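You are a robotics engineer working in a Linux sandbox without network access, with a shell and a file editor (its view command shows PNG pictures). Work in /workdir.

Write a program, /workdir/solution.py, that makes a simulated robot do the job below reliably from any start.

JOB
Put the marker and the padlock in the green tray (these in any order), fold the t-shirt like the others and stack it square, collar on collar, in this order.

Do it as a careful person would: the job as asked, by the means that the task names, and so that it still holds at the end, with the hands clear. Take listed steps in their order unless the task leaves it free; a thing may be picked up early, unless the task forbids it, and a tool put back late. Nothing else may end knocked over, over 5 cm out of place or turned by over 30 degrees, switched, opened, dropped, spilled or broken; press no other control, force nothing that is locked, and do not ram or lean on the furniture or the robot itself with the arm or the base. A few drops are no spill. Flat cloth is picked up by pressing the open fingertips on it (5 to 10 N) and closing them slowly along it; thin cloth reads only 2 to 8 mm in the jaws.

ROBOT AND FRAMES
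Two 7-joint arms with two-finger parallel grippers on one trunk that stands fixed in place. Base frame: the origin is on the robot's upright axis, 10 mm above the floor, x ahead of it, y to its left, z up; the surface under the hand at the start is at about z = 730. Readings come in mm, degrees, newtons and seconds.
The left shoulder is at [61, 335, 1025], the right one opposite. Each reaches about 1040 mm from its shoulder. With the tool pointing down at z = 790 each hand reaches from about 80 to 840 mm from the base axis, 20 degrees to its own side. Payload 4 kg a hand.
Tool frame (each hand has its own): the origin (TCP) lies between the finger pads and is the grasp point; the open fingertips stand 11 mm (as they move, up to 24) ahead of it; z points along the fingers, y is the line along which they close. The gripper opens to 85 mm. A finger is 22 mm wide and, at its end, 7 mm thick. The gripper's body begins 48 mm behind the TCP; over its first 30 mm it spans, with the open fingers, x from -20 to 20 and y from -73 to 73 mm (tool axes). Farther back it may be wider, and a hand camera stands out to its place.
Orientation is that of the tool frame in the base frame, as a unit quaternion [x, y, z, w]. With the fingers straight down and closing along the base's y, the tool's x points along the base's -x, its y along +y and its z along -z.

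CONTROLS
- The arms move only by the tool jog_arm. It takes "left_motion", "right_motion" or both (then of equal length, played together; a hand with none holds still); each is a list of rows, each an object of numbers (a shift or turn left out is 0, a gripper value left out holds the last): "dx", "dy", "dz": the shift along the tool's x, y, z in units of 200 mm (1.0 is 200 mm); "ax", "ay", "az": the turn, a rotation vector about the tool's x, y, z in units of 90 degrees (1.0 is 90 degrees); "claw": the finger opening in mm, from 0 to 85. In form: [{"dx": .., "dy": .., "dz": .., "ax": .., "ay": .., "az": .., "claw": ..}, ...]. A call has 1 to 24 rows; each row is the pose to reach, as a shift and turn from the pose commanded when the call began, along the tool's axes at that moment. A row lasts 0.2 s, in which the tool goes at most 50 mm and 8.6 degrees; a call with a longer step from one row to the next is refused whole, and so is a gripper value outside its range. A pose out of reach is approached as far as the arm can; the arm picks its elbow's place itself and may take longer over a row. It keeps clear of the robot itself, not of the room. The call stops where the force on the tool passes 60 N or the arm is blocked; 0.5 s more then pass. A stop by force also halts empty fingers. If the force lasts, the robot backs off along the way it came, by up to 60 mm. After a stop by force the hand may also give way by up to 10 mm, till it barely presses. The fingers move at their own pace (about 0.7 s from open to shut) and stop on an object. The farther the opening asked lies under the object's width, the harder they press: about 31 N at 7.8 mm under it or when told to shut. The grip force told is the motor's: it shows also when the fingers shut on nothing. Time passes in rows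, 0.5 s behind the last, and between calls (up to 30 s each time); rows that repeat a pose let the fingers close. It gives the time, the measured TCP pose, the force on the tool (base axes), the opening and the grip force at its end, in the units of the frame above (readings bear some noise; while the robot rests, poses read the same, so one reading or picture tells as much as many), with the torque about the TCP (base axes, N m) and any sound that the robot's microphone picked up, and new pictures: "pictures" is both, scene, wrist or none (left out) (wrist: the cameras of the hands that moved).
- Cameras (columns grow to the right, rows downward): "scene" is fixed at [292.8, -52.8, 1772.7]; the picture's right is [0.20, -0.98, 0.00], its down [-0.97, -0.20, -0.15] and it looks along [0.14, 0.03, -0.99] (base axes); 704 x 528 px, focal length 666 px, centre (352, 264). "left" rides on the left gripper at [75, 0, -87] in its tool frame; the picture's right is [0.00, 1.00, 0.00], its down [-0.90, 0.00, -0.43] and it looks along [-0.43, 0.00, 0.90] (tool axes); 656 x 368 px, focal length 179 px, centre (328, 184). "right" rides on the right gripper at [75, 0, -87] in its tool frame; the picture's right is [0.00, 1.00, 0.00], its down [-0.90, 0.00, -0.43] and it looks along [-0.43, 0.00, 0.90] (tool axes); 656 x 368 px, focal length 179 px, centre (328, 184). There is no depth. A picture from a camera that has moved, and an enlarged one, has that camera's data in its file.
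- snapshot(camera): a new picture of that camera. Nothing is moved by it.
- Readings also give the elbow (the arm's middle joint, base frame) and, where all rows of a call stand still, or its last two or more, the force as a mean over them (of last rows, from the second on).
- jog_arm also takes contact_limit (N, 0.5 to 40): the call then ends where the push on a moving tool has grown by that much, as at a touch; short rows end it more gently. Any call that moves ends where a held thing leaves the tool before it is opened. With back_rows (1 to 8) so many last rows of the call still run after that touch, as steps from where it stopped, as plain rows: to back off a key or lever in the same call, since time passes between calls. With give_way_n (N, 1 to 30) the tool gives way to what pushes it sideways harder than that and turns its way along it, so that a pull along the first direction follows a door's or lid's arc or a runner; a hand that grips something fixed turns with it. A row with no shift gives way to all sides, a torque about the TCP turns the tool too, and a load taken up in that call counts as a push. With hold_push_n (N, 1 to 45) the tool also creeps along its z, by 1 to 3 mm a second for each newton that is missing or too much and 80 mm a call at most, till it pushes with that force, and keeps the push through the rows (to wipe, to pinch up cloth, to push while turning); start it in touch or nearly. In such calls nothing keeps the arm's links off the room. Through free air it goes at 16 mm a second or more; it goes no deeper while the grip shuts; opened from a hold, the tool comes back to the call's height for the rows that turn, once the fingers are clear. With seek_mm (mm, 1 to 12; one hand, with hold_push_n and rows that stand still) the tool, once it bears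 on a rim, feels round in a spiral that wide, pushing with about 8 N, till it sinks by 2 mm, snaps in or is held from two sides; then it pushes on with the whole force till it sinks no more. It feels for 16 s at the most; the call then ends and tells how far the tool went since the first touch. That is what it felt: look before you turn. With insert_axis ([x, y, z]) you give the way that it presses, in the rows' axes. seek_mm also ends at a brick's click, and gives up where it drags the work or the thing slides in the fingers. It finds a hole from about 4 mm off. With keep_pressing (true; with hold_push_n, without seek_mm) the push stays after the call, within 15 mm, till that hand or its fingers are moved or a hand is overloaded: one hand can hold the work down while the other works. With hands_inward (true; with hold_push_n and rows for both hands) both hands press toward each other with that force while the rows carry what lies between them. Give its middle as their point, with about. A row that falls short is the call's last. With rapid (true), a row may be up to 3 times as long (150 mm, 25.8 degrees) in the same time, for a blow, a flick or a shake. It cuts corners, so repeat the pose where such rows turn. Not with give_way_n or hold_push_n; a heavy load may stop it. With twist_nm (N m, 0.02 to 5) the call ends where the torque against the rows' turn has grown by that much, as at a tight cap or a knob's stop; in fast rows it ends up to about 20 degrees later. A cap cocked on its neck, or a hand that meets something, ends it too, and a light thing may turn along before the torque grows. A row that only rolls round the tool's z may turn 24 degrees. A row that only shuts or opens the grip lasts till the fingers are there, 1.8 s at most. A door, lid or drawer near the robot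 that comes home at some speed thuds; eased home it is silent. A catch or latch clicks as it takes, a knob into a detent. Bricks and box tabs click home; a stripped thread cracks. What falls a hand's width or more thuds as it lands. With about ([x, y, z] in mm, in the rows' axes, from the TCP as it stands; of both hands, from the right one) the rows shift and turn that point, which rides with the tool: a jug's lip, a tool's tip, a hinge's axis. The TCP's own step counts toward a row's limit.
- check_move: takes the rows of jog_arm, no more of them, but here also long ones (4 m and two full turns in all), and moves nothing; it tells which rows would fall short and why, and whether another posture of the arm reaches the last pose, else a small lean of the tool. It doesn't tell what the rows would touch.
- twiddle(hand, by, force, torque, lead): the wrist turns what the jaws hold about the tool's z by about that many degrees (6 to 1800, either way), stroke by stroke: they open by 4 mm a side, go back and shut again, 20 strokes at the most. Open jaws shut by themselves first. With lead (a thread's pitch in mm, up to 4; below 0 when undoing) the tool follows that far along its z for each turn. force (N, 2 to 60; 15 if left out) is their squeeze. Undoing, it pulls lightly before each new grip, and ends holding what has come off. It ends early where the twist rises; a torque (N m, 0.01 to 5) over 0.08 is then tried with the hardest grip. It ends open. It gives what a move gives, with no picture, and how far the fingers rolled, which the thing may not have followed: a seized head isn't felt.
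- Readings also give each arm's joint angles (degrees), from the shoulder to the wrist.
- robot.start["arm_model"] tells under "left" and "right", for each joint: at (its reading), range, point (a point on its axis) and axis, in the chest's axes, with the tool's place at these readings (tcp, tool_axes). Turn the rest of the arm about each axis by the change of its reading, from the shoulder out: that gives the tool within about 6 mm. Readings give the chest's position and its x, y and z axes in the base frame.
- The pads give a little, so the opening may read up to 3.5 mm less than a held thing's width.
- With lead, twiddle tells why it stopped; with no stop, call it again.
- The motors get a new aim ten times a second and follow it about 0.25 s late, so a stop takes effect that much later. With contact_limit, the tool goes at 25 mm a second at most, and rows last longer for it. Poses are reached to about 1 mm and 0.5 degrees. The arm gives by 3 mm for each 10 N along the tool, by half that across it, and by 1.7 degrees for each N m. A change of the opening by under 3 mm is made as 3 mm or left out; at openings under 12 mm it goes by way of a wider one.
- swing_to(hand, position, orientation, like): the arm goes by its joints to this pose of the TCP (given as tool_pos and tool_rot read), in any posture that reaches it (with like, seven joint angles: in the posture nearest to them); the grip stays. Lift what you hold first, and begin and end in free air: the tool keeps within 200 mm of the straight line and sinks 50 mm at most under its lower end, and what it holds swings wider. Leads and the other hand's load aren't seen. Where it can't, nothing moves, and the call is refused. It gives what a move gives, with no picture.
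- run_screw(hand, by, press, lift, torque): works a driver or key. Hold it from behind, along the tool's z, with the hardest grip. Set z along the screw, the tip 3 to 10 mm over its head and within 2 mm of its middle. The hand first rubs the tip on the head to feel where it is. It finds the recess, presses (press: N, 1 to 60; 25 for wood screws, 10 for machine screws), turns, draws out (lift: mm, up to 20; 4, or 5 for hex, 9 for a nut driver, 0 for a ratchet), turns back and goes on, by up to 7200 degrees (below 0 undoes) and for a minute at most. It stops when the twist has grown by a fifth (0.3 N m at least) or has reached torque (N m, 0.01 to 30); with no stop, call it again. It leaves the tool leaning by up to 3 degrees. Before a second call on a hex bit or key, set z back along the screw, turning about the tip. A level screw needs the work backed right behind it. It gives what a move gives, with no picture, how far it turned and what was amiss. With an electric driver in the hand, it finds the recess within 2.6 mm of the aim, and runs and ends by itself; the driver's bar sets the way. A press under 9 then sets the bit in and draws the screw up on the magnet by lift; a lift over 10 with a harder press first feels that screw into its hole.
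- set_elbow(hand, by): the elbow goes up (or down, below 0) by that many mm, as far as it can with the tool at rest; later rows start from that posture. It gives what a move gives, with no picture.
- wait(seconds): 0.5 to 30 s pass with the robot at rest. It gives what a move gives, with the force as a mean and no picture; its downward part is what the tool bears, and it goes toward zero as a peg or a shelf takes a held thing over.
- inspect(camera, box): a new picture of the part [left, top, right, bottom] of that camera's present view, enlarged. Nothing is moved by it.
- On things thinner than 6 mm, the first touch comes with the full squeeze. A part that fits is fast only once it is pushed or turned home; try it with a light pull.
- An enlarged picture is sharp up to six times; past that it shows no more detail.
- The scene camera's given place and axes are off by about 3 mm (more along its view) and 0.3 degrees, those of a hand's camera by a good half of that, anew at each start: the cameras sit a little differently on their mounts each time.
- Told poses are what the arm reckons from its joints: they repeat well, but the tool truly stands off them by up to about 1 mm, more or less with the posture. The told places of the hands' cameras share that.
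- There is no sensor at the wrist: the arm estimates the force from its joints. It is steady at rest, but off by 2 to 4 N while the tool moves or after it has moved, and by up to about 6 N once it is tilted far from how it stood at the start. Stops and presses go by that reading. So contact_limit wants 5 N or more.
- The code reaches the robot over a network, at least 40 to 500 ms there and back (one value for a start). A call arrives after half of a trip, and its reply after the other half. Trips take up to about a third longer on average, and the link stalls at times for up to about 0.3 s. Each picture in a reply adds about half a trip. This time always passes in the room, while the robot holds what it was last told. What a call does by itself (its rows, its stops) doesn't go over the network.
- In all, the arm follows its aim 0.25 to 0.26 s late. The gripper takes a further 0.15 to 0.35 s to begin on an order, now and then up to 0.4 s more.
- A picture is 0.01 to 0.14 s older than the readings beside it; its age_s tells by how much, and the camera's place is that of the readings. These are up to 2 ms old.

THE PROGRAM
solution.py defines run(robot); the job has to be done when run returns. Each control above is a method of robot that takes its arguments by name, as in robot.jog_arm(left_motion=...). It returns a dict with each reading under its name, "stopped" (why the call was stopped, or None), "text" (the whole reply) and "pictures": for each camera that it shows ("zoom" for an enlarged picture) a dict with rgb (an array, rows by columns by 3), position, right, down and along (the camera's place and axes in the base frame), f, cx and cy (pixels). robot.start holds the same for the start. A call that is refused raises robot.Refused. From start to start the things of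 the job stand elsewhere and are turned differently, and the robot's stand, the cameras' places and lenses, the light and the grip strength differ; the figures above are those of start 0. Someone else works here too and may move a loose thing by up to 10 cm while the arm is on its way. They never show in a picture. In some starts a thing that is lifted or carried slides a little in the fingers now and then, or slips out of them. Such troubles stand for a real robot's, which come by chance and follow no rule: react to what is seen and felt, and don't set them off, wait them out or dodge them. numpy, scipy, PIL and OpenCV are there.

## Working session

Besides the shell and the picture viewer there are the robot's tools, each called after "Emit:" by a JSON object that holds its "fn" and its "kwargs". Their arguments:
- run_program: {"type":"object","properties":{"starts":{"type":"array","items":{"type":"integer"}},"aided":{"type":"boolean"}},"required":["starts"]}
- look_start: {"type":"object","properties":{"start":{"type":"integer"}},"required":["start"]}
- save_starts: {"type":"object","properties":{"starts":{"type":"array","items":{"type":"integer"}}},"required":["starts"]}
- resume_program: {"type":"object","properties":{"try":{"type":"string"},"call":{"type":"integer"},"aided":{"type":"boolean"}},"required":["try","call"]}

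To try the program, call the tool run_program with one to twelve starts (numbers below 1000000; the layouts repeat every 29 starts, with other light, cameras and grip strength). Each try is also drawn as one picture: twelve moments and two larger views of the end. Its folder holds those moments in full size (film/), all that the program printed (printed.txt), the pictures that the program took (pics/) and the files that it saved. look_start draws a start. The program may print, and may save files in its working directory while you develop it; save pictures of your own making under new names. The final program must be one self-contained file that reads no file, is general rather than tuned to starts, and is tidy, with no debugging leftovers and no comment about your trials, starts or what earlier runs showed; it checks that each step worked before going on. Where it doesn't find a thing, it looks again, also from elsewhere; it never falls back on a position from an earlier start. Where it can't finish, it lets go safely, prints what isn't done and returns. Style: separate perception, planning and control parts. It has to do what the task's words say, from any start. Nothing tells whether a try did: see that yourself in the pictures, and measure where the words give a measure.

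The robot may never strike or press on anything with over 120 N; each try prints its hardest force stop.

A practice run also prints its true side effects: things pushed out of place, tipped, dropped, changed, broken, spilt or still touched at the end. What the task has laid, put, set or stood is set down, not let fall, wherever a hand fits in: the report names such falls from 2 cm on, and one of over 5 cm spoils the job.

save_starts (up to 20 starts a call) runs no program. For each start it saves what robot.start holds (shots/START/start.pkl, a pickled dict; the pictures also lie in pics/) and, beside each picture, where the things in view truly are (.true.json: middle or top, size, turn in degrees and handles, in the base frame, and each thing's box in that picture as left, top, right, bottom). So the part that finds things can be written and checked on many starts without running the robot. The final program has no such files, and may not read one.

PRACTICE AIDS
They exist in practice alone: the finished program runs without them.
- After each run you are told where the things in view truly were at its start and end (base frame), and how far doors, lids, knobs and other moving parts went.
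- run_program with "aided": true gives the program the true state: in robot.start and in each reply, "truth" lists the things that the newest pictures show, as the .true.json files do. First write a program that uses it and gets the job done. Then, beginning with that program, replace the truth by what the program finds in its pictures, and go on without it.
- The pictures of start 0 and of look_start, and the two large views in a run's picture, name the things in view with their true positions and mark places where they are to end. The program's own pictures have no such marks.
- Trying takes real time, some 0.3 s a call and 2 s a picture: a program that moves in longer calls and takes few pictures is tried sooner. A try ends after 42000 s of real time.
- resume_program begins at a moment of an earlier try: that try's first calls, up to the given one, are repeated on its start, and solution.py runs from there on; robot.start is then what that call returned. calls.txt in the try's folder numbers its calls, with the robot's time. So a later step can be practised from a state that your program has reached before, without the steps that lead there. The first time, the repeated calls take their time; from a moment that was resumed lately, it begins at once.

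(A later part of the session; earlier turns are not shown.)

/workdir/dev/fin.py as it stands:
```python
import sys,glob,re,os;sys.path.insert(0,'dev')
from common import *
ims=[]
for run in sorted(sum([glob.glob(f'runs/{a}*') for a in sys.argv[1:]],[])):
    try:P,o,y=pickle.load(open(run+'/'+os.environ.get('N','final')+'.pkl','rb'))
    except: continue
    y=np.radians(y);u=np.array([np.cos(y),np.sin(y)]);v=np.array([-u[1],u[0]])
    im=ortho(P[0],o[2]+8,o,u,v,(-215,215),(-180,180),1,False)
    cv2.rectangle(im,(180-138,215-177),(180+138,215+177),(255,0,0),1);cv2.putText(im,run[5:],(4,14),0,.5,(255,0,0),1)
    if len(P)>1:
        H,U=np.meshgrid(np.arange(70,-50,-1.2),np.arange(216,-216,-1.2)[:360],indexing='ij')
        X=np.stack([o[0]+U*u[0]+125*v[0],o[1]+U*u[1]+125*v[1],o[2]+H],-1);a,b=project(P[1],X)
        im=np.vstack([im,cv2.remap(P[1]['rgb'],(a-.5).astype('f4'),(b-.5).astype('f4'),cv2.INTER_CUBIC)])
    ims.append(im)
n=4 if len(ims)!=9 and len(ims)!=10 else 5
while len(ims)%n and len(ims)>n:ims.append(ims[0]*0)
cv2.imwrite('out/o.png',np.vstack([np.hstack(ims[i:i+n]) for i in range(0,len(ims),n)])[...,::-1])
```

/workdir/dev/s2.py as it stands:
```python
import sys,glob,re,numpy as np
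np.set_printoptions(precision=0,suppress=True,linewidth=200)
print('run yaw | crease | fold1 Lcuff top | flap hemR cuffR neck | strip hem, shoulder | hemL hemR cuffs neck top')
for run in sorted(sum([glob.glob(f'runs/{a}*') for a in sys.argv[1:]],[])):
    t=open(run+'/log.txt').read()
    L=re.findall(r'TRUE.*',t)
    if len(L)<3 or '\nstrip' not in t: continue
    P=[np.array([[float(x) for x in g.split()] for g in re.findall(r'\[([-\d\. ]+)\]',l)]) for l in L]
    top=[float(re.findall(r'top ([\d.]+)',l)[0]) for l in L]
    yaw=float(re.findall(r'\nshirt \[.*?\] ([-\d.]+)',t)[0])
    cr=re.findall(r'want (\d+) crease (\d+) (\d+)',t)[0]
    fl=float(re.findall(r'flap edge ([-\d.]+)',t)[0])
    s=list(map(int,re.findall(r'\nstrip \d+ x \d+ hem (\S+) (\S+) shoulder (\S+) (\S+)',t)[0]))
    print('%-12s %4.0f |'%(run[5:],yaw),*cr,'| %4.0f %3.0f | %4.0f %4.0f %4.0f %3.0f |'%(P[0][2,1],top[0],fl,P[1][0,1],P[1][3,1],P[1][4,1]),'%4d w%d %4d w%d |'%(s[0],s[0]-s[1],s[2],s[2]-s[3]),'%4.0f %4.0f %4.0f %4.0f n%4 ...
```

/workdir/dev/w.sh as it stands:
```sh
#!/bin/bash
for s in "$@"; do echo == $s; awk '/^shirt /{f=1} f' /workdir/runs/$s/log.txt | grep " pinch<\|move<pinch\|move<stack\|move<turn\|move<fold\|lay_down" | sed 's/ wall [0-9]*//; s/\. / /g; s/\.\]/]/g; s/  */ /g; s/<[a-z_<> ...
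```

Emit:
{"fn": "run_program", "kwargs": {"starts": [53,46,31,41,36,39,82,75,60,70,65,68], "aided": true}}

```text
start 53: the program ran to its end; ended at 247 s after 113 calls; force stops 0; side effects: none; picture: runs/024_start53/film.png
truly, at the start (base frame, mm): marker middle [443.0, 327.0, 743.0], turned -138.0 degrees; finds top [562.0, 257.0, 738.0], turned -95.0 degrees; padlock middle [343.0, 341.0, 742.0], turned -38.0 degrees; blue t-shirt middle [661.0, -143.0, 736.0], its own corners (two of the hem, then the upper outer ends) [[273.0, -358.0, 736.0], [318.0, 138.0, 736.0], [875.0, 201.0, 735.0], [810.0, -520.0, 735.0]], the middle of its top edge [973.0, -172.0, 735.0], 100% lying open; green tray middle [562.0, 257.0, 749.0], turned -95.0 degrees
truly, at the end (base frame, mm): marker middle [538.0, 274.0, 747.0], turned -95.0 degrees; finds top [562.0, 257.0, 738.0], turned -95.0 degrees; padlock middle [570.0, 214.0, 746.0], turned -5.0 degrees; blue t-shirt middle [409.0, -558.0, 787.0], its own corners (two of the hem, then the upper outer ends) [[571.0, -525.0, 775.0], [563.0, -632.0, 778.0], [488.0, -531.0, 798.0], [477.0, -564.0, 787.0]], the middle of its top edge [584.0, -578.0, 775.0], 26% lying open; folded blue t-shirt middle [419.0, -557.0, 763.0], turned -95.0 degrees; folded blue t-shirt middle [436.0, -563.0, 743.0], turned -97.0 degrees; green tray middle [562.0, 257.0, 749.0], turned -95.0 degrees
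{}
pinch [4.0, 4.4] [11. 21.]
want 136 crease 134 129
pinch [4.4, 4.4] [13. 16.]
flap edge 50.3
strip 689 x 262 hem -2 -271 shoulder -2 -258
pinch [7.3, 7.7] [ 9. 11.]
stacked [ 4. -0.  8.] -0.2 365 266
over [ 3. 99.] [ 10. 125.] ends 10 11

start 46: the program ran to its end; ended at 212 s after 106 calls; force stops 0; side effects: none; picture: runs/024_start46/film.png
truly, at the start (base frame, mm): marker middle [327.0, 240.0, 757.0], turned 13.0 degrees; finds top [493.0, 263.0, 752.0], turned -91.0 degrees; padlock middle [359.0, 375.0, 756.0], turned -24.0 degrees; blue t-shirt middle [625.0, -128.0, 750.0], its own corners (two of the hem, then the upper outer ends) [[255.0, -374.0, 749.0], [260.0, 124.0, 749.0], [810.0, 232.0, 749.0], [803.0, -492.0, 749.0]], the middle of its top edge [938.0, -131.0, 749.0], 100% lying open; green tray middle [493.0, 263.0, 763.0], turned -91.0 degrees
truly, at the end (base frame, mm): marker middle [522.0, 256.0, 761.0], turned -94.0 degrees; finds top [493.0, 268.0, 752.0], turned -91.0 degrees; padlock middle [486.0, 320.0, 760.0], turned 18.0 degrees; blue t-shirt middle [402.0, -574.0, 801.0], its own corners (two of the hem, then the upper outer ends) [[521.0, -558.0, 791.0], [551.0, -610.0, 794.0], [482.0, -544.0, 817.0], [501.0, -602.0, 798.0]], the middle of its top edge [579.0, -571.0, 788.0], 27% lying open; folded blue t-shirt middle [415.0, -579.0, 777.0], turned -90.0 degrees; folded blue t-shirt middle [432.0, -580.0, 757.0], turned -92.0 degrees; green tray middle [493.0, 268.0, 763.0], turned -91.0 degrees
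{}
Trying again: what was held slipped out of the fingers.
pinch [3.5, 3.5] [13. 11.]
want 136 crease 142 130
pinch [4.3, 3.2] [14. 13.]
flap edge 47.8
strip 691 x 262 hem -11 -273 shoulder -8 -269
pinch [8.1, 8.1] [ 9. 10.]
stacked [0. 6. 8.] 3.3 366 275
over [24. 92.] [  9. 123.] ends 29 8

start 31: the program ran to its end; ended at 231 s after 105 calls; force stops 0; side effects: none; picture: runs/024_start31/film.png
truly, at the start (base frame, mm): marker middle [364.0, -14.0, 741.0], turned 15.0 degrees; finds top [543.0, 91.0, 735.0], turned -84.0 degrees; padlock middle [404.0, 234.0, 739.0], turned 116.0 degrees; blue t-shirt middle [717.0, -283.0, 734.0], its own corners (two of the hem, then the upper outer ends) [[377.0, -568.0, 733.0], [326.0, -73.0, 733.0], [861.0, 96.0, 733.0], [935.0, -625.0, 733.0]], the middle of its top edge [1028.0, -251.0, 733.0], 100% lying open; green tray middle [543.0, 91.0, 746.0], turned -84.0 degrees
truly, at the end (base frame, mm): marker middle [518.0, 73.0, 745.0], turned -84.0 degrees; finds top [543.0, 91.0, 735.0], turned -84.0 degrees; padlock middle [552.0, 131.0, 743.0], turned 6.0 degrees; blue t-shirt middle [556.0, -750.0, 784.0], its own corners (two of the hem, then the upper outer ends) [[701.0, -683.0, 779.0], [694.0, -788.0, 788.0], [642.0, -727.0, 799.0], [623.0, -726.0, 778.0]], the middle of its top edge [729.0, -752.0, 772.0], 28% lying open; folded blue t-shirt middle [561.0, -743.0, 761.0], turned -86.0 degrees; folded blue t-shirt middle [579.0, -760.0, 741.0], turned -90.0 degrees; green tray middle [543.0, 91.0, 746.0], turned -84.0 degrees
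{}
pinch [3.6, 3.6] [10. 12.]
want 137 crease 133 139
pinch [4.0, 3.2] [12. 17.]
flap edge 43.9
strip 689 x 274 hem -1 -283 shoulder -3 -268
pinch [8.5, 7.5] [11.  9.]
stacked [ 6. -2.  8.] -0.2 357 282
over [ 5. 24.] [ 11. 133.] ends 5 10

start 41: the program ran to its end; ended at 229 s after 106 calls; force stops 0; side effects: none; picture: runs/024_start41/film.png
truly, at the start (base frame, mm): marker middle [387.0, 86.0, 743.0], turned -10.0 degrees; finds top [530.0, 196.0, 737.0], turned -86.0 degrees; padlock middle [394.0, 204.0, 741.0], turned 47.0 degrees; blue t-shirt middle [692.0, -183.0, 736.0], its own corners (two of the hem, then the upper outer ends) [[342.0, -457.0, 735.0], [308.0, 40.0, 735.0], [849.0, 190.0, 735.0], [898.0, -532.0, 735.0]], the middle of its top edge [1004.0, -162.0, 735.0], 100% lying open; green tray middle [530.0, 196.0, 748.0], turned -86.0 degrees; folded blue t-shirt middle [520.0, -630.0, 763.0], turned -85.0 degrees; folded blue t-shirt middle [537.0, -624.0, 742.0], turned -87.0 degrees
truly, at the end (base frame, mm): marker middle [508.0, 181.0, 747.0], turned -86.0 degrees; padlock middle [542.0, 242.0, 745.0], turned 4.0 degrees; blue t-shirt middle [509.0, -640.0, 787.0], its own corners (two of the hem, then the upper outer ends) [[632.0, -606.0, 781.0], [671.0, -684.0, 781.0], [601.0, -631.0, 795.0], [581.0, -633.0, 778.0]], the middle of its top edge [687.0, -629.0, 774.0], 27% lying open; folded blue t-shirt middle [517.0, -636.0, 763.0], turned -86.0 degrees; folded blue t-shirt middle [534.0, -644.0, 742.0], turned -88.0 degrees; green tray middle [530.0, 196.0, 748.0], turned -86.0 degrees
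{}
pinch [4.0, 3.2] [ 9. 10.]
want 137 crease 139 131
pinch [3.6, 3.6] [ 9. 16.]
flap edge 54.6
strip 686 x 266 hem -3 -271 shoulder 4 -261
pinch [7.9, 7.9] [7. 9.]
stacked [ 6. -0.  8.] 0.0 363 273
over [ 4. 80.] [ 11. 125.] ends 10 13

start 36: the program ran to its end; ended at 261 s after 106 calls; force stops 0; side effects: none; picture: runs/024_start36/film.png
truly, at the start (base frame, mm): marker middle [364.0, 250.0, 751.0], turned 7.0 degrees; finds top [531.0, 302.0, 745.0], turned -86.0 degrees; padlock middle [401.0, 337.0, 749.0], turned 138.0 degrees; blue t-shirt middle [691.0, -78.0, 743.0], its own corners (two of the hem, then the upper outer ends) [[341.0, -350.0, 743.0], [308.0, 146.0, 743.0], [850.0, 295.0, 743.0], [897.0, -428.0, 743.0]], the middle of its top edge [1004.0, -58.0, 743.0], 100% lying open; green tray middle [531.0, 302.0, 756.0], turned -86.0 degrees
truly, at the end (base frame, mm): marker middle [507.0, 282.0, 755.0], turned -87.0 degrees; finds top [531.0, 302.0, 745.0], turned -86.0 degrees; padlock middle [540.0, 339.0, 753.0], turned -176.0 degrees; blue t-shirt middle [509.0, -520.0, 793.0], its own corners (two of the hem, then the upper outer ends) [[642.0, -473.0, 783.0], [632.0, -578.0, 805.0], [595.0, -498.0, 798.0], [610.0, -557.0, 805.0]], the middle of its top edge [685.0, -524.0, 782.0], 28% lying open; folded blue t-shirt middle [516.0, -523.0, 771.0], turned -89.0 degrees; folded blue t-shirt middle [533.0, -525.0, 750.0], turned -91.0 degrees; green tray middle [531.0, 302.0, 756.0], turned -86.0 degrees
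{}
pinch [4.1, 4.4] [11. 16.]
want 137 crease 139 134
pinch [3.7, 3.1] [13. 25.]
flap edge 39.9
strip 694 x 269 hem -9 -276 shoulder -5 -276
pinch [6.8, 6.8] [13.  7.]
stacked [6. 4. 8.] 1.5 366 284
over [20. 82.] [ 7. 48.] ends 9 10

start 39: the program ran to its end; ended at 217 s after 105 calls; force stops 0; side effects: none; picture: runs/024_start39/film.png
truly, at the start (base frame, mm): marker middle [359.0, 257.0, 747.0], turned 29.0 degrees; finds top [536.0, 299.0, 741.0], turned -89.0 degrees; padlock middle [346.0, 422.0, 745.0], turned -177.0 degrees; blue t-shirt middle [680.0, -88.0, 739.0], its own corners (two of the hem, then the upper outer ends) [[319.0, -345.0, 739.0], [308.0, 152.0, 739.0], [854.0, 278.0, 739.0], [871.0, -446.0, 739.0]], the middle of its top edge [993.0, -81.0, 739.0], 100% lying open; green tray middle [536.0, 299.0, 752.0], turned -89.0 degrees
truly, at the end (base frame, mm): marker middle [513.0, 289.0, 751.0], turned -90.0 degrees; finds top [537.0, 299.0, 741.0], turned -89.0 degrees; padlock middle [551.0, 340.0, 749.0], turned -180.0 degrees; blue t-shirt middle [673.0, -135.0, 744.0], its own corners (two of the hem, then the upper outer ends) [[335.0, -89.0, 739.0], [324.0, -174.0, 739.0], [840.0, -101.0, 760.0], [841.0, -220.0, 738.0]], the middle of its top edge [967.0, -161.0, 739.0], 50% lying open; folded blue t-shirt middle [491.0, -527.0, 767.0], turned -89.0 degrees; folded blue t-shirt middle [508.0, -526.0, 746.0], turned -91.0 degrees; green tray middle [537.0, 299.0, 752.0], turned -89.0 degrees
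{}
pinch [4.8, 4.0] [11. 10.]
want 136 crease 142 131
pinch [3.6, 3.2] [12. 12.]
flap edge 50.0
strip 687 x 273 hem -1 -278 shoulder 6 -262
pinch [36.0, 36.0] [17. 14.]
stacked [1. 1. 8.] -0.1 339 266
over [ 3. 88.] [  6. 136.] ends -5 -4

start 82: the program ran to its end; ended at 212 s after 113 calls; force stops 0; side effects: none; picture: runs/024_start82/film.png
truly, at the start (base frame, mm): marker middle [443.0, 327.0, 740.0], turned -138.0 degrees; finds top [562.0, 257.0, 734.0], turned -95.0 degrees; padlock middle [343.0, 341.0, 738.0], turned -38.0 degrees; blue t-shirt middle [661.0, -144.0, 732.0], its own corners (two of the hem, then the upper outer ends) [[273.0, -358.0, 732.0], [318.0, 137.0, 732.0], [876.0, 200.0, 732.0], [810.0, -521.0, 732.0]], the middle of its top edge [973.0, -172.0, 732.0], 100% lying open; green tray middle [562.0, 257.0, 745.0], turned -95.0 degrees
truly, at the end (base frame, mm): blue t-shirt middle [660.0, -158.0, 736.0], its own corners (two of the hem, then the upper outer ends) [[309.0, -110.0, 732.0], [307.0, -179.0, 732.0], [846.0, -116.0, 737.0], [819.0, -270.0, 731.0]], the middle of its top edge [962.0, -174.0, 732.0], 51% lying open; folded blue t-shirt middle [424.0, -565.0, 760.0], turned -91.0 degrees; folded blue t-shirt middle [440.0, -561.0, 739.0], turned -93.0 degrees; green tray middle [562.0, 257.0, 745.0], turned -95.0 degrees
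{'WAIST_OPENING': 80, 'INSET': (54, 54), 'ROLL': 20}
Trying again: the jaws read 0.0 mm, which is not the marker.
pinch [4.4, 4.8] [19. 19.]
want 138 crease 145 141
pinch [3.9, 2.8] [22. 24.]
flap edge 30.5
strip 702 x 271 hem -12 -285 shoulder -19 -288
pinch [61.2, 59.1] [22. 18.]
stacked [2. 1. 8.] -0.1 339 267
over [  3. 113.] [  6. 110.] ends -6 -4

start 75: the program ran to its end; ended at 232 s after 109 calls; force stops 0; side effects: none; picture: runs/024_start75/film.png
truly, at the start (base frame, mm): marker middle [328.0, 239.0, 743.0], turned 13.0 degrees; finds top [493.0, 263.0, 738.0], turned -91.0 degrees; padlock middle [359.0, 375.0, 742.0], turned -24.0 degrees; blue t-shirt middle [625.0, -128.0, 736.0], its own corners (two of the hem, then the upper outer ends) [[255.0, -374.0, 736.0], [260.0, 124.0, 736.0], [810.0, 232.0, 735.0], [803.0, -492.0, 735.0]], the middle of its top edge [938.0, -131.0, 735.0], 100% lying open; green tray middle [493.0, 263.0, 749.0], turned -91.0 degrees
truly, at the end (base frame, mm): marker middle [469.0, 248.0, 747.0], turned -90.0 degrees; finds top [493.0, 263.0, 738.0], turned -91.0 degrees; padlock middle [508.0, 304.0, 746.0], turned 0.0 degrees; blue t-shirt middle [402.0, -580.0, 788.0], its own corners (two of the hem, then the upper outer ends) [[548.0, -558.0, 779.0], [543.0, -602.0, 787.0], [487.0, -570.0, 796.0], [496.0, -572.0, 785.0]], the middle of its top edge [582.0, -590.0, 786.0], 26% lying open; folded blue t-shirt middle [413.0, -578.0, 763.0], turned -90.0 degrees; folded blue t-shirt middle [430.0, -581.0, 743.0], turned -92.0 degrees; green tray middle [493.0, 263.0, 749.0], turned -91.0 degrees
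{'WAIST_OPENING': 80, 'INSET': (54, 54), 'ROLL': 20}
pinch [3.6, 3.2] [13. 10.]
want 136 crease 132 125
pinch [3.6, 3.6] [15. 15.]
flap edge 48.3
strip 688 x 265 hem -7 -274 shoulder 1 -260
pinch [7.2, 9.7] [12. 10.]
stacked [3. 2. 8.] 0.8 361 267
over [ 10. 128.] [  9. 131.] ends 8 8

start 60: the program ran to its end; ended at 261 s after 117 calls; force stops 0; side effects: none; picture: runs/024_start60/film.png
truly, at the start (base frame, mm): marker middle [310.0, 31.0, 749.0], turned 15.0 degrees; finds top [488.0, 136.0, 744.0], turned -84.0 degrees; padlock middle [349.0, 279.0, 748.0], turned 116.0 degrees; blue t-shirt middle [662.0, -239.0, 742.0], its own corners (two of the hem, then the upper outer ends) [[322.0, -524.0, 741.0], [271.0, -29.0, 741.0], [806.0, 140.0, 741.0], [880.0, -580.0, 741.0]], the middle of its top edge [974.0, -207.0, 741.0], 100% lying open; green tray middle [488.0, 136.0, 755.0], turned -84.0 degrees
truly, at the end (base frame, mm): blue t-shirt middle [493.0, -697.0, 796.0], its own corners (two of the hem, then the upper outer ends) [[650.0, -644.0, 781.0], [616.0, -712.0, 781.0], [561.0, -650.0, 817.0], [576.0, -678.0, 803.0]], the middle of its top edge [662.0, -682.0, 781.0], 25% lying open; folded blue t-shirt middle [512.0, -696.0, 769.0], turned -85.0 degrees; green tray middle [487.0, 136.0, 755.0], turned -84.0 degrees; folded blue t-shirt middle [528.0, -706.0, 749.0], turned -86.0 degrees
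{'WAIST_OPENING': 80, 'INSET': (54, 54), 'ROLL': 20}
Trying again: the fingers did not come down beside the padlock.
pinch [4.3, 3.7] [14. 12.]
want 136 crease 139 139
pinch [3.1, 3.1] [14. 14.]
flap edge 39.6
strip 698 x 262 hem -11 -274 shoulder -10 -270
pinch [9.3, 7.1] [16. 13.]
stacked [-3.  1.  8.] 0.6 349 271
over [ 5. 90.] [  7. 118.] ends 11 -1

start 70: the program ran to its end; ended at 259 s after 105 calls; force stops 0; side effects: none; picture: runs/024_start70/film.png
truly, at the start (base frame, mm): marker middle [387.0, 86.0, 749.0], turned -10.0 degrees; finds top [530.0, 196.0, 744.0], turned -86.0 degrees; padlock middle [394.0, 204.0, 748.0], turned 47.0 degrees; blue t-shirt middle [692.0, -183.0, 742.0], its own corners (two of the hem, then the upper outer ends) [[342.0, -457.0, 742.0], [308.0, 40.0, 742.0], [849.0, 190.0, 741.0], [898.0, -532.0, 741.0]], the middle of its top edge [1004.0, -162.0, 741.0], 100% lying open; green tray middle [530.0, 196.0, 755.0], turned -86.0 degrees
truly, at the end (base frame, mm): marker middle [507.0, 180.0, 753.0], turned -86.0 degrees; finds top [530.0, 196.0, 744.0], turned -86.0 degrees; padlock middle [540.0, 241.0, 752.0], turned 3.0 degrees; blue t-shirt middle [512.0, -646.0, 794.0], its own corners (two of the hem, then the upper outer ends) [[646.0, -599.0, 781.0], [671.0, -688.0, 783.0], [573.0, -585.0, 798.0], [608.0, -662.0, 802.0]], the middle of its top edge [683.0, -628.0, 781.0], 26% lying open; folded blue t-shirt middle [522.0, -639.0, 769.0], turned -87.0 degrees; folded blue t-shirt middle [538.0, -656.0, 749.0], turned -88.0 degrees; green tray middle [530.0, 196.0, 755.0], turned -86.0 degrees
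{'WAIST_OPENING': 80, 'INSET': (54, 54), 'ROLL': 20}
pinch [4.1, 4.1] [10. 13.]
want 137 crease 142 131
pinch [3.6, 2.7] [12. 17.]
flap edge 54.8
strip 700 x 259 hem -2 -264 shoulder 5 -251
pinch [14.5, 11.6] [19. 16.]
stacked [2. 1. 8.] 0.7 360 278
over [ 10. 113.] [  8. 129.] ends 16 8

start 65: the program ran to its end; ended at 212 s after 106 calls; force stops 0; side effects: none; picture: runs/024_start65/film.png
truly, at the start (base frame, mm): marker middle [364.0, 250.0, 749.0], turned 7.0 degrees; finds top [531.0, 302.0, 744.0], turned -86.0 degrees; padlock middle [400.0, 337.0, 748.0], turned 138.0 degrees; blue t-shirt middle [691.0, -78.0, 742.0], its own corners (two of the hem, then the upper outer ends) [[341.0, -350.0, 741.0], [308.0, 146.0, 741.0], [849.0, 295.0, 741.0], [897.0, -427.0, 741.0]], the middle of its top edge [1004.0, -57.0, 741.0], 100% lying open; green tray middle [531.0, 302.0, 755.0], turned -86.0 degrees
truly, at the end (base frame, mm): marker middle [501.0, 284.0, 753.0], turned -86.0 degrees; finds top [531.0, 302.0, 744.0], turned -86.0 degrees; padlock middle [542.0, 342.0, 752.0], turned -176.0 degrees; blue t-shirt middle [503.0, -523.0, 795.0], its own corners (two of the hem, then the upper outer ends) [[632.0, -490.0, 791.0], [643.0, -514.0, 794.0], [571.0, -500.0, 801.0], [581.0, -521.0, 805.0]], the middle of its top edge [673.0, -528.0, 782.0], 26% lying open; folded blue t-shirt middle [516.0, -522.0, 769.0], turned -85.0 degrees; folded blue t-shirt middle [533.0, -521.0, 749.0], turned -88.0 degrees; green tray middle [531.0, 302.0, 755.0], turned -86.0 degrees
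{'WAIST_OPENING': 80, 'INSET': (54, 54), 'ROLL': 20}
pinch [3.5, 3.5] [14. 18.]
want 137 crease 136 132
pinch [3.5, 3.2] [16. 21.]
flap edge 41.3
strip 691 x 267 hem -8 -284 shoulder -13 -270
pinch [8.1, 8.9] [14. 12.]
stacked [-1.  2.  8.] 0.7 351 269
over [  4. 119.] [  2. 126.] ends 7 -0

start 68: the program ran to its end; ended at 234 s after 109 calls; force stops 0; side effects: none; picture: runs/024_start68/film.png
truly, at the start (base frame, mm): marker middle [359.0, 257.0, 752.0], turned 29.0 degrees; finds top [536.0, 299.0, 747.0], turned -89.0 degrees; padlock middle [346.0, 422.0, 751.0], turned -177.0 degrees; blue t-shirt middle [680.0, -88.0, 745.0], its own corners (two of the hem, then the upper outer ends) [[319.0, -345.0, 745.0], [308.0, 152.0, 745.0], [854.0, 278.0, 744.0], [871.0, -446.0, 744.0]], the middle of its top edge [993.0, -81.0, 745.0], 100% lying open; green tray middle [536.0, 299.0, 758.0], turned -89.0 degrees
truly, at the end (base frame, mm): marker middle [511.0, 288.0, 756.0], turned -90.0 degrees; finds top [537.0, 299.0, 747.0], turned -89.0 degrees; padlock middle [551.0, 344.0, 755.0], turned -179.0 degrees; blue t-shirt middle [681.0, -138.0, 752.0], its own corners (two of the hem, then the upper outer ends) [[330.0, -97.0, 746.0], [331.0, -175.0, 745.0], [845.0, -135.0, 766.0], [849.0, -246.0, 744.0]], the middle of its top edge [971.0, -180.0, 745.0], 50% lying open; folded blue t-shirt middle [491.0, -530.0, 772.0], turned -87.0 degrees; folded blue t-shirt middle [506.0, -527.0, 752.0], turned -88.0 degrees; green tray middle [537.0, 299.0, 758.0], turned -89.0 degrees
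{'WAIST_OPENING': 80, 'INSET': (54, 54), 'ROLL': 20}
pinch [3.6, 4.3] [19. 21.]
want 136 crease 144 135
pinch [2.8, 3.2] [22. 25.]
flap edge 23.3
strip 694 x 266 hem -12 -276 shoulder -18 -287
pinch [58.8, 60.1] [22. 16.]
stacked [2. 2. 8.] -0.2 339 266
over [  3. 119.] [  5. 120.] ends -6 -4
```

```bash
cd /workdir; python dev/s2.py 023 | cut -d'|' -f1,5-; python dev/fin.py 023
```

```text
run yaw | strip hem, shoulder | hemL hemR cuffs neck topTraceback (most recent call last):
  File "/workdir/dev/fin.py", line 17, in <module>
    cv2.imwrite('out/o.png',np.vstack([np.hstack(ims[i:i+n]) for i in range(0,len(ims),n)])[...,::-1])
                            ~~~~~~~~~^^^^^^^^^^^^^^^^^^^^^^^^^^^^^^^^^^^^^^^^^^^^^^^^^^^^^^
    return _nx.concatenate(arrs, 0, dtype=dtype, casting=casting)
           ~~~~~~~~~~~~~~~^^^^^^^^^^^^^^^^^^^^^^^^^^^^^^^^^^^^^^^
ValueError: need at least one array to concatenate
```

View /workdir/out/o.png

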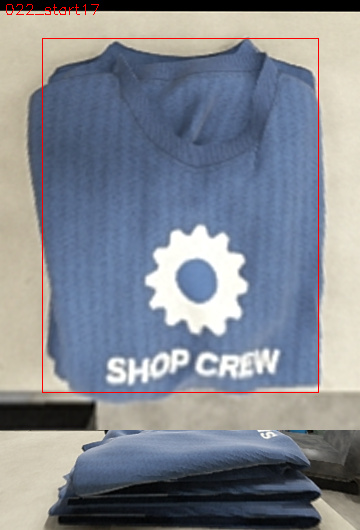

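```bash
cd /workdir; for s in 39 82 68; do awk '/^strip /{f=1} f' runs/024_start$s/log.txt | grep -A7 "move<pinch" | sed 's/ wall [0-9]*//; s/\. / /g; s/\.\]/]/g; s/  */ /g; s/<[a-z_<>]* / /' | cut -c1-330; done; python dev/s2.py 024 | cut -d'|' -f1,5-; python dev/fin.py 024_start{31,36,41,46,53,60,65,70,75}
```

```text
73 move 14 t=154.7 l[642 -45 757] F[ 2 -0 1] w64.4 q[ 9 67 -36 58 16 53 61] r[ 633 -202 753] F[ 2 2 -0] w64.4 q[ 19 54 13 74 -13 54 -96]
74 stroke 20 t=158.5 stopped in row 12 (right hand): the held thing left the tool; the commanded pose is now the measured one l[644 -56 745] F[-0 0 3] w26.0 q[ 10 68 -36 57 16 52 60] r[ 637 -201 741] F[3 2 1] w42.8 q[ 19 55 13 74 -13 52 -96]
 ! stopped in row 12 (right hand): the held thing left the tool; the commanded pose is now the measured one
75 stroke 1 t=160.0 l[644 -56 758] F[ 1 -1 1] w36.0 q[ 10 67 -36 57 16 53 60] r[ 637 -201 755] F[2 1 0] w36.0 q[ 19 54 13 74 -13 54 -96]
pinch [36.0, 36.0] [17 14]
draw 40.0
76 move 16 t=163.8 l[ 648 -57 1141] F[ 1 -0 -1] w36.0 q[ 16 43 -33 33 9 83 41] r[ 639 -200 1135] F[ 2 -0 -2] w35.6 q[ 20 35 20 38 -13 100 -115]
77 look t=163.8 
81 move 15 t=151.4 l[638 -60 740] F[-1 1 -3] w80.5 q[ 19 65 -14 56 -11 53 78] r[ 622 -234 734] F[ 0 2 -0] w80.0 q[ 14 53 9 79 -9 49 -99]
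82 stroke 23 t=154.9 stopped in row 11 (left hand): the held thing left the tool; the commanded pose is now the measured one l[640 -71 732] F[0 1 0] w67.2 q[ 19 66 -14 55 -11 52 78] r[ 625 -233 730] F[-0 0 5] w60.5 q[ 14 54 9 79 -10 48 -99]
 ! stopped in row 11 (left hand): the held thing left the tool; the commanded pose is now the measured one
83 stroke 1 t=156.9 l[640 -70 745] F[-1 1 -1] w61.2 q[ 19 65 -14 55 -10 53 77] r[ 624 -234 741] F[ 0 2 -2] w59.1 q[ 14 52 9 79 -9 49 -99]
pinch [61.2, 59.1] [22 18]
draw 40.0
84 move 16 t=160.7 l[ 641 -71 1130] F[-0 1 -3] w61.2 q[ 23 41 -10 35 -11 81 50] r[ 625 -229 1127] F[ 2 1 -1] w59.1 q[ 1 36 5 40 -23 102 -113]
85 look t=160.7 
77 move 15 t=170.0 l[650 -59 754] F[1 3 2] w80.4 q[ 10 70 -41 52 21 57 61] r[ 636 -225 750] F[-0 0 -1] w79.9 q[ 28 57 36 76 -36 59 -81]
78 stroke 23 t=173.5 stopped in row 11 (right hand): the held thing left the tool; the commanded pose is now the measured one l[651 -67 747] F[-1 2 5] w59.2 q[ 10 71 -41 51 21 57 61] r[ 639 -223 740] F[-0 0 4] w62.4 q[ 28 58 36 75 -36 58 -81]
 ! stopped in row 11 (right hand): the held thing left the tool; the commanded pose is now the measured one
79 stroke 1 t=175.1 l[651 -67 760] F[-1 1 1] w58.8 q[ 10 70 -41 51 20 58 61] r[ 639 -225 753] F[-0 1 -1] w60.1 q[ 28 57 36 75 -36 59 -81]
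pinch [58.8, 60.1] [22 16]
draw 40.0
80 move 16 t=179.0 l[ 655 -68 1142] F[-1 1 2] w58.8 q[ 15 44 -38 32 13 81 42] r[ 639 -220 1140] F[ 0 0 -2] w60.1 q[ 11 38 35 38 -44 106 -106]
81 look t=179.0 
run yaw | strip hem, shoulder | hemL hemR cuffs neck top
024_start31     6 |   -1 w282   -3 w265 |   47  -62   51  -81 n  -7  18 | hang [278.  15.  50.] end [168. -11.]
024_start36     4 |   -9 w267   -5 w271 |   19  -53   55  -84 n  -8  14 | hang [290.  22.  44.] end [171.  -3.]Traceback (most recent call last):
  File "/workdir/dev/s2.py", line 9, in <module>
    top=[float(re.findall(r'top ([\d.]+)',l)[0]) for l in L]
               ~~~~~~~~~~~~~~~~~~~~~~~~~~~~~^^^
IndexError: list index out of range
```

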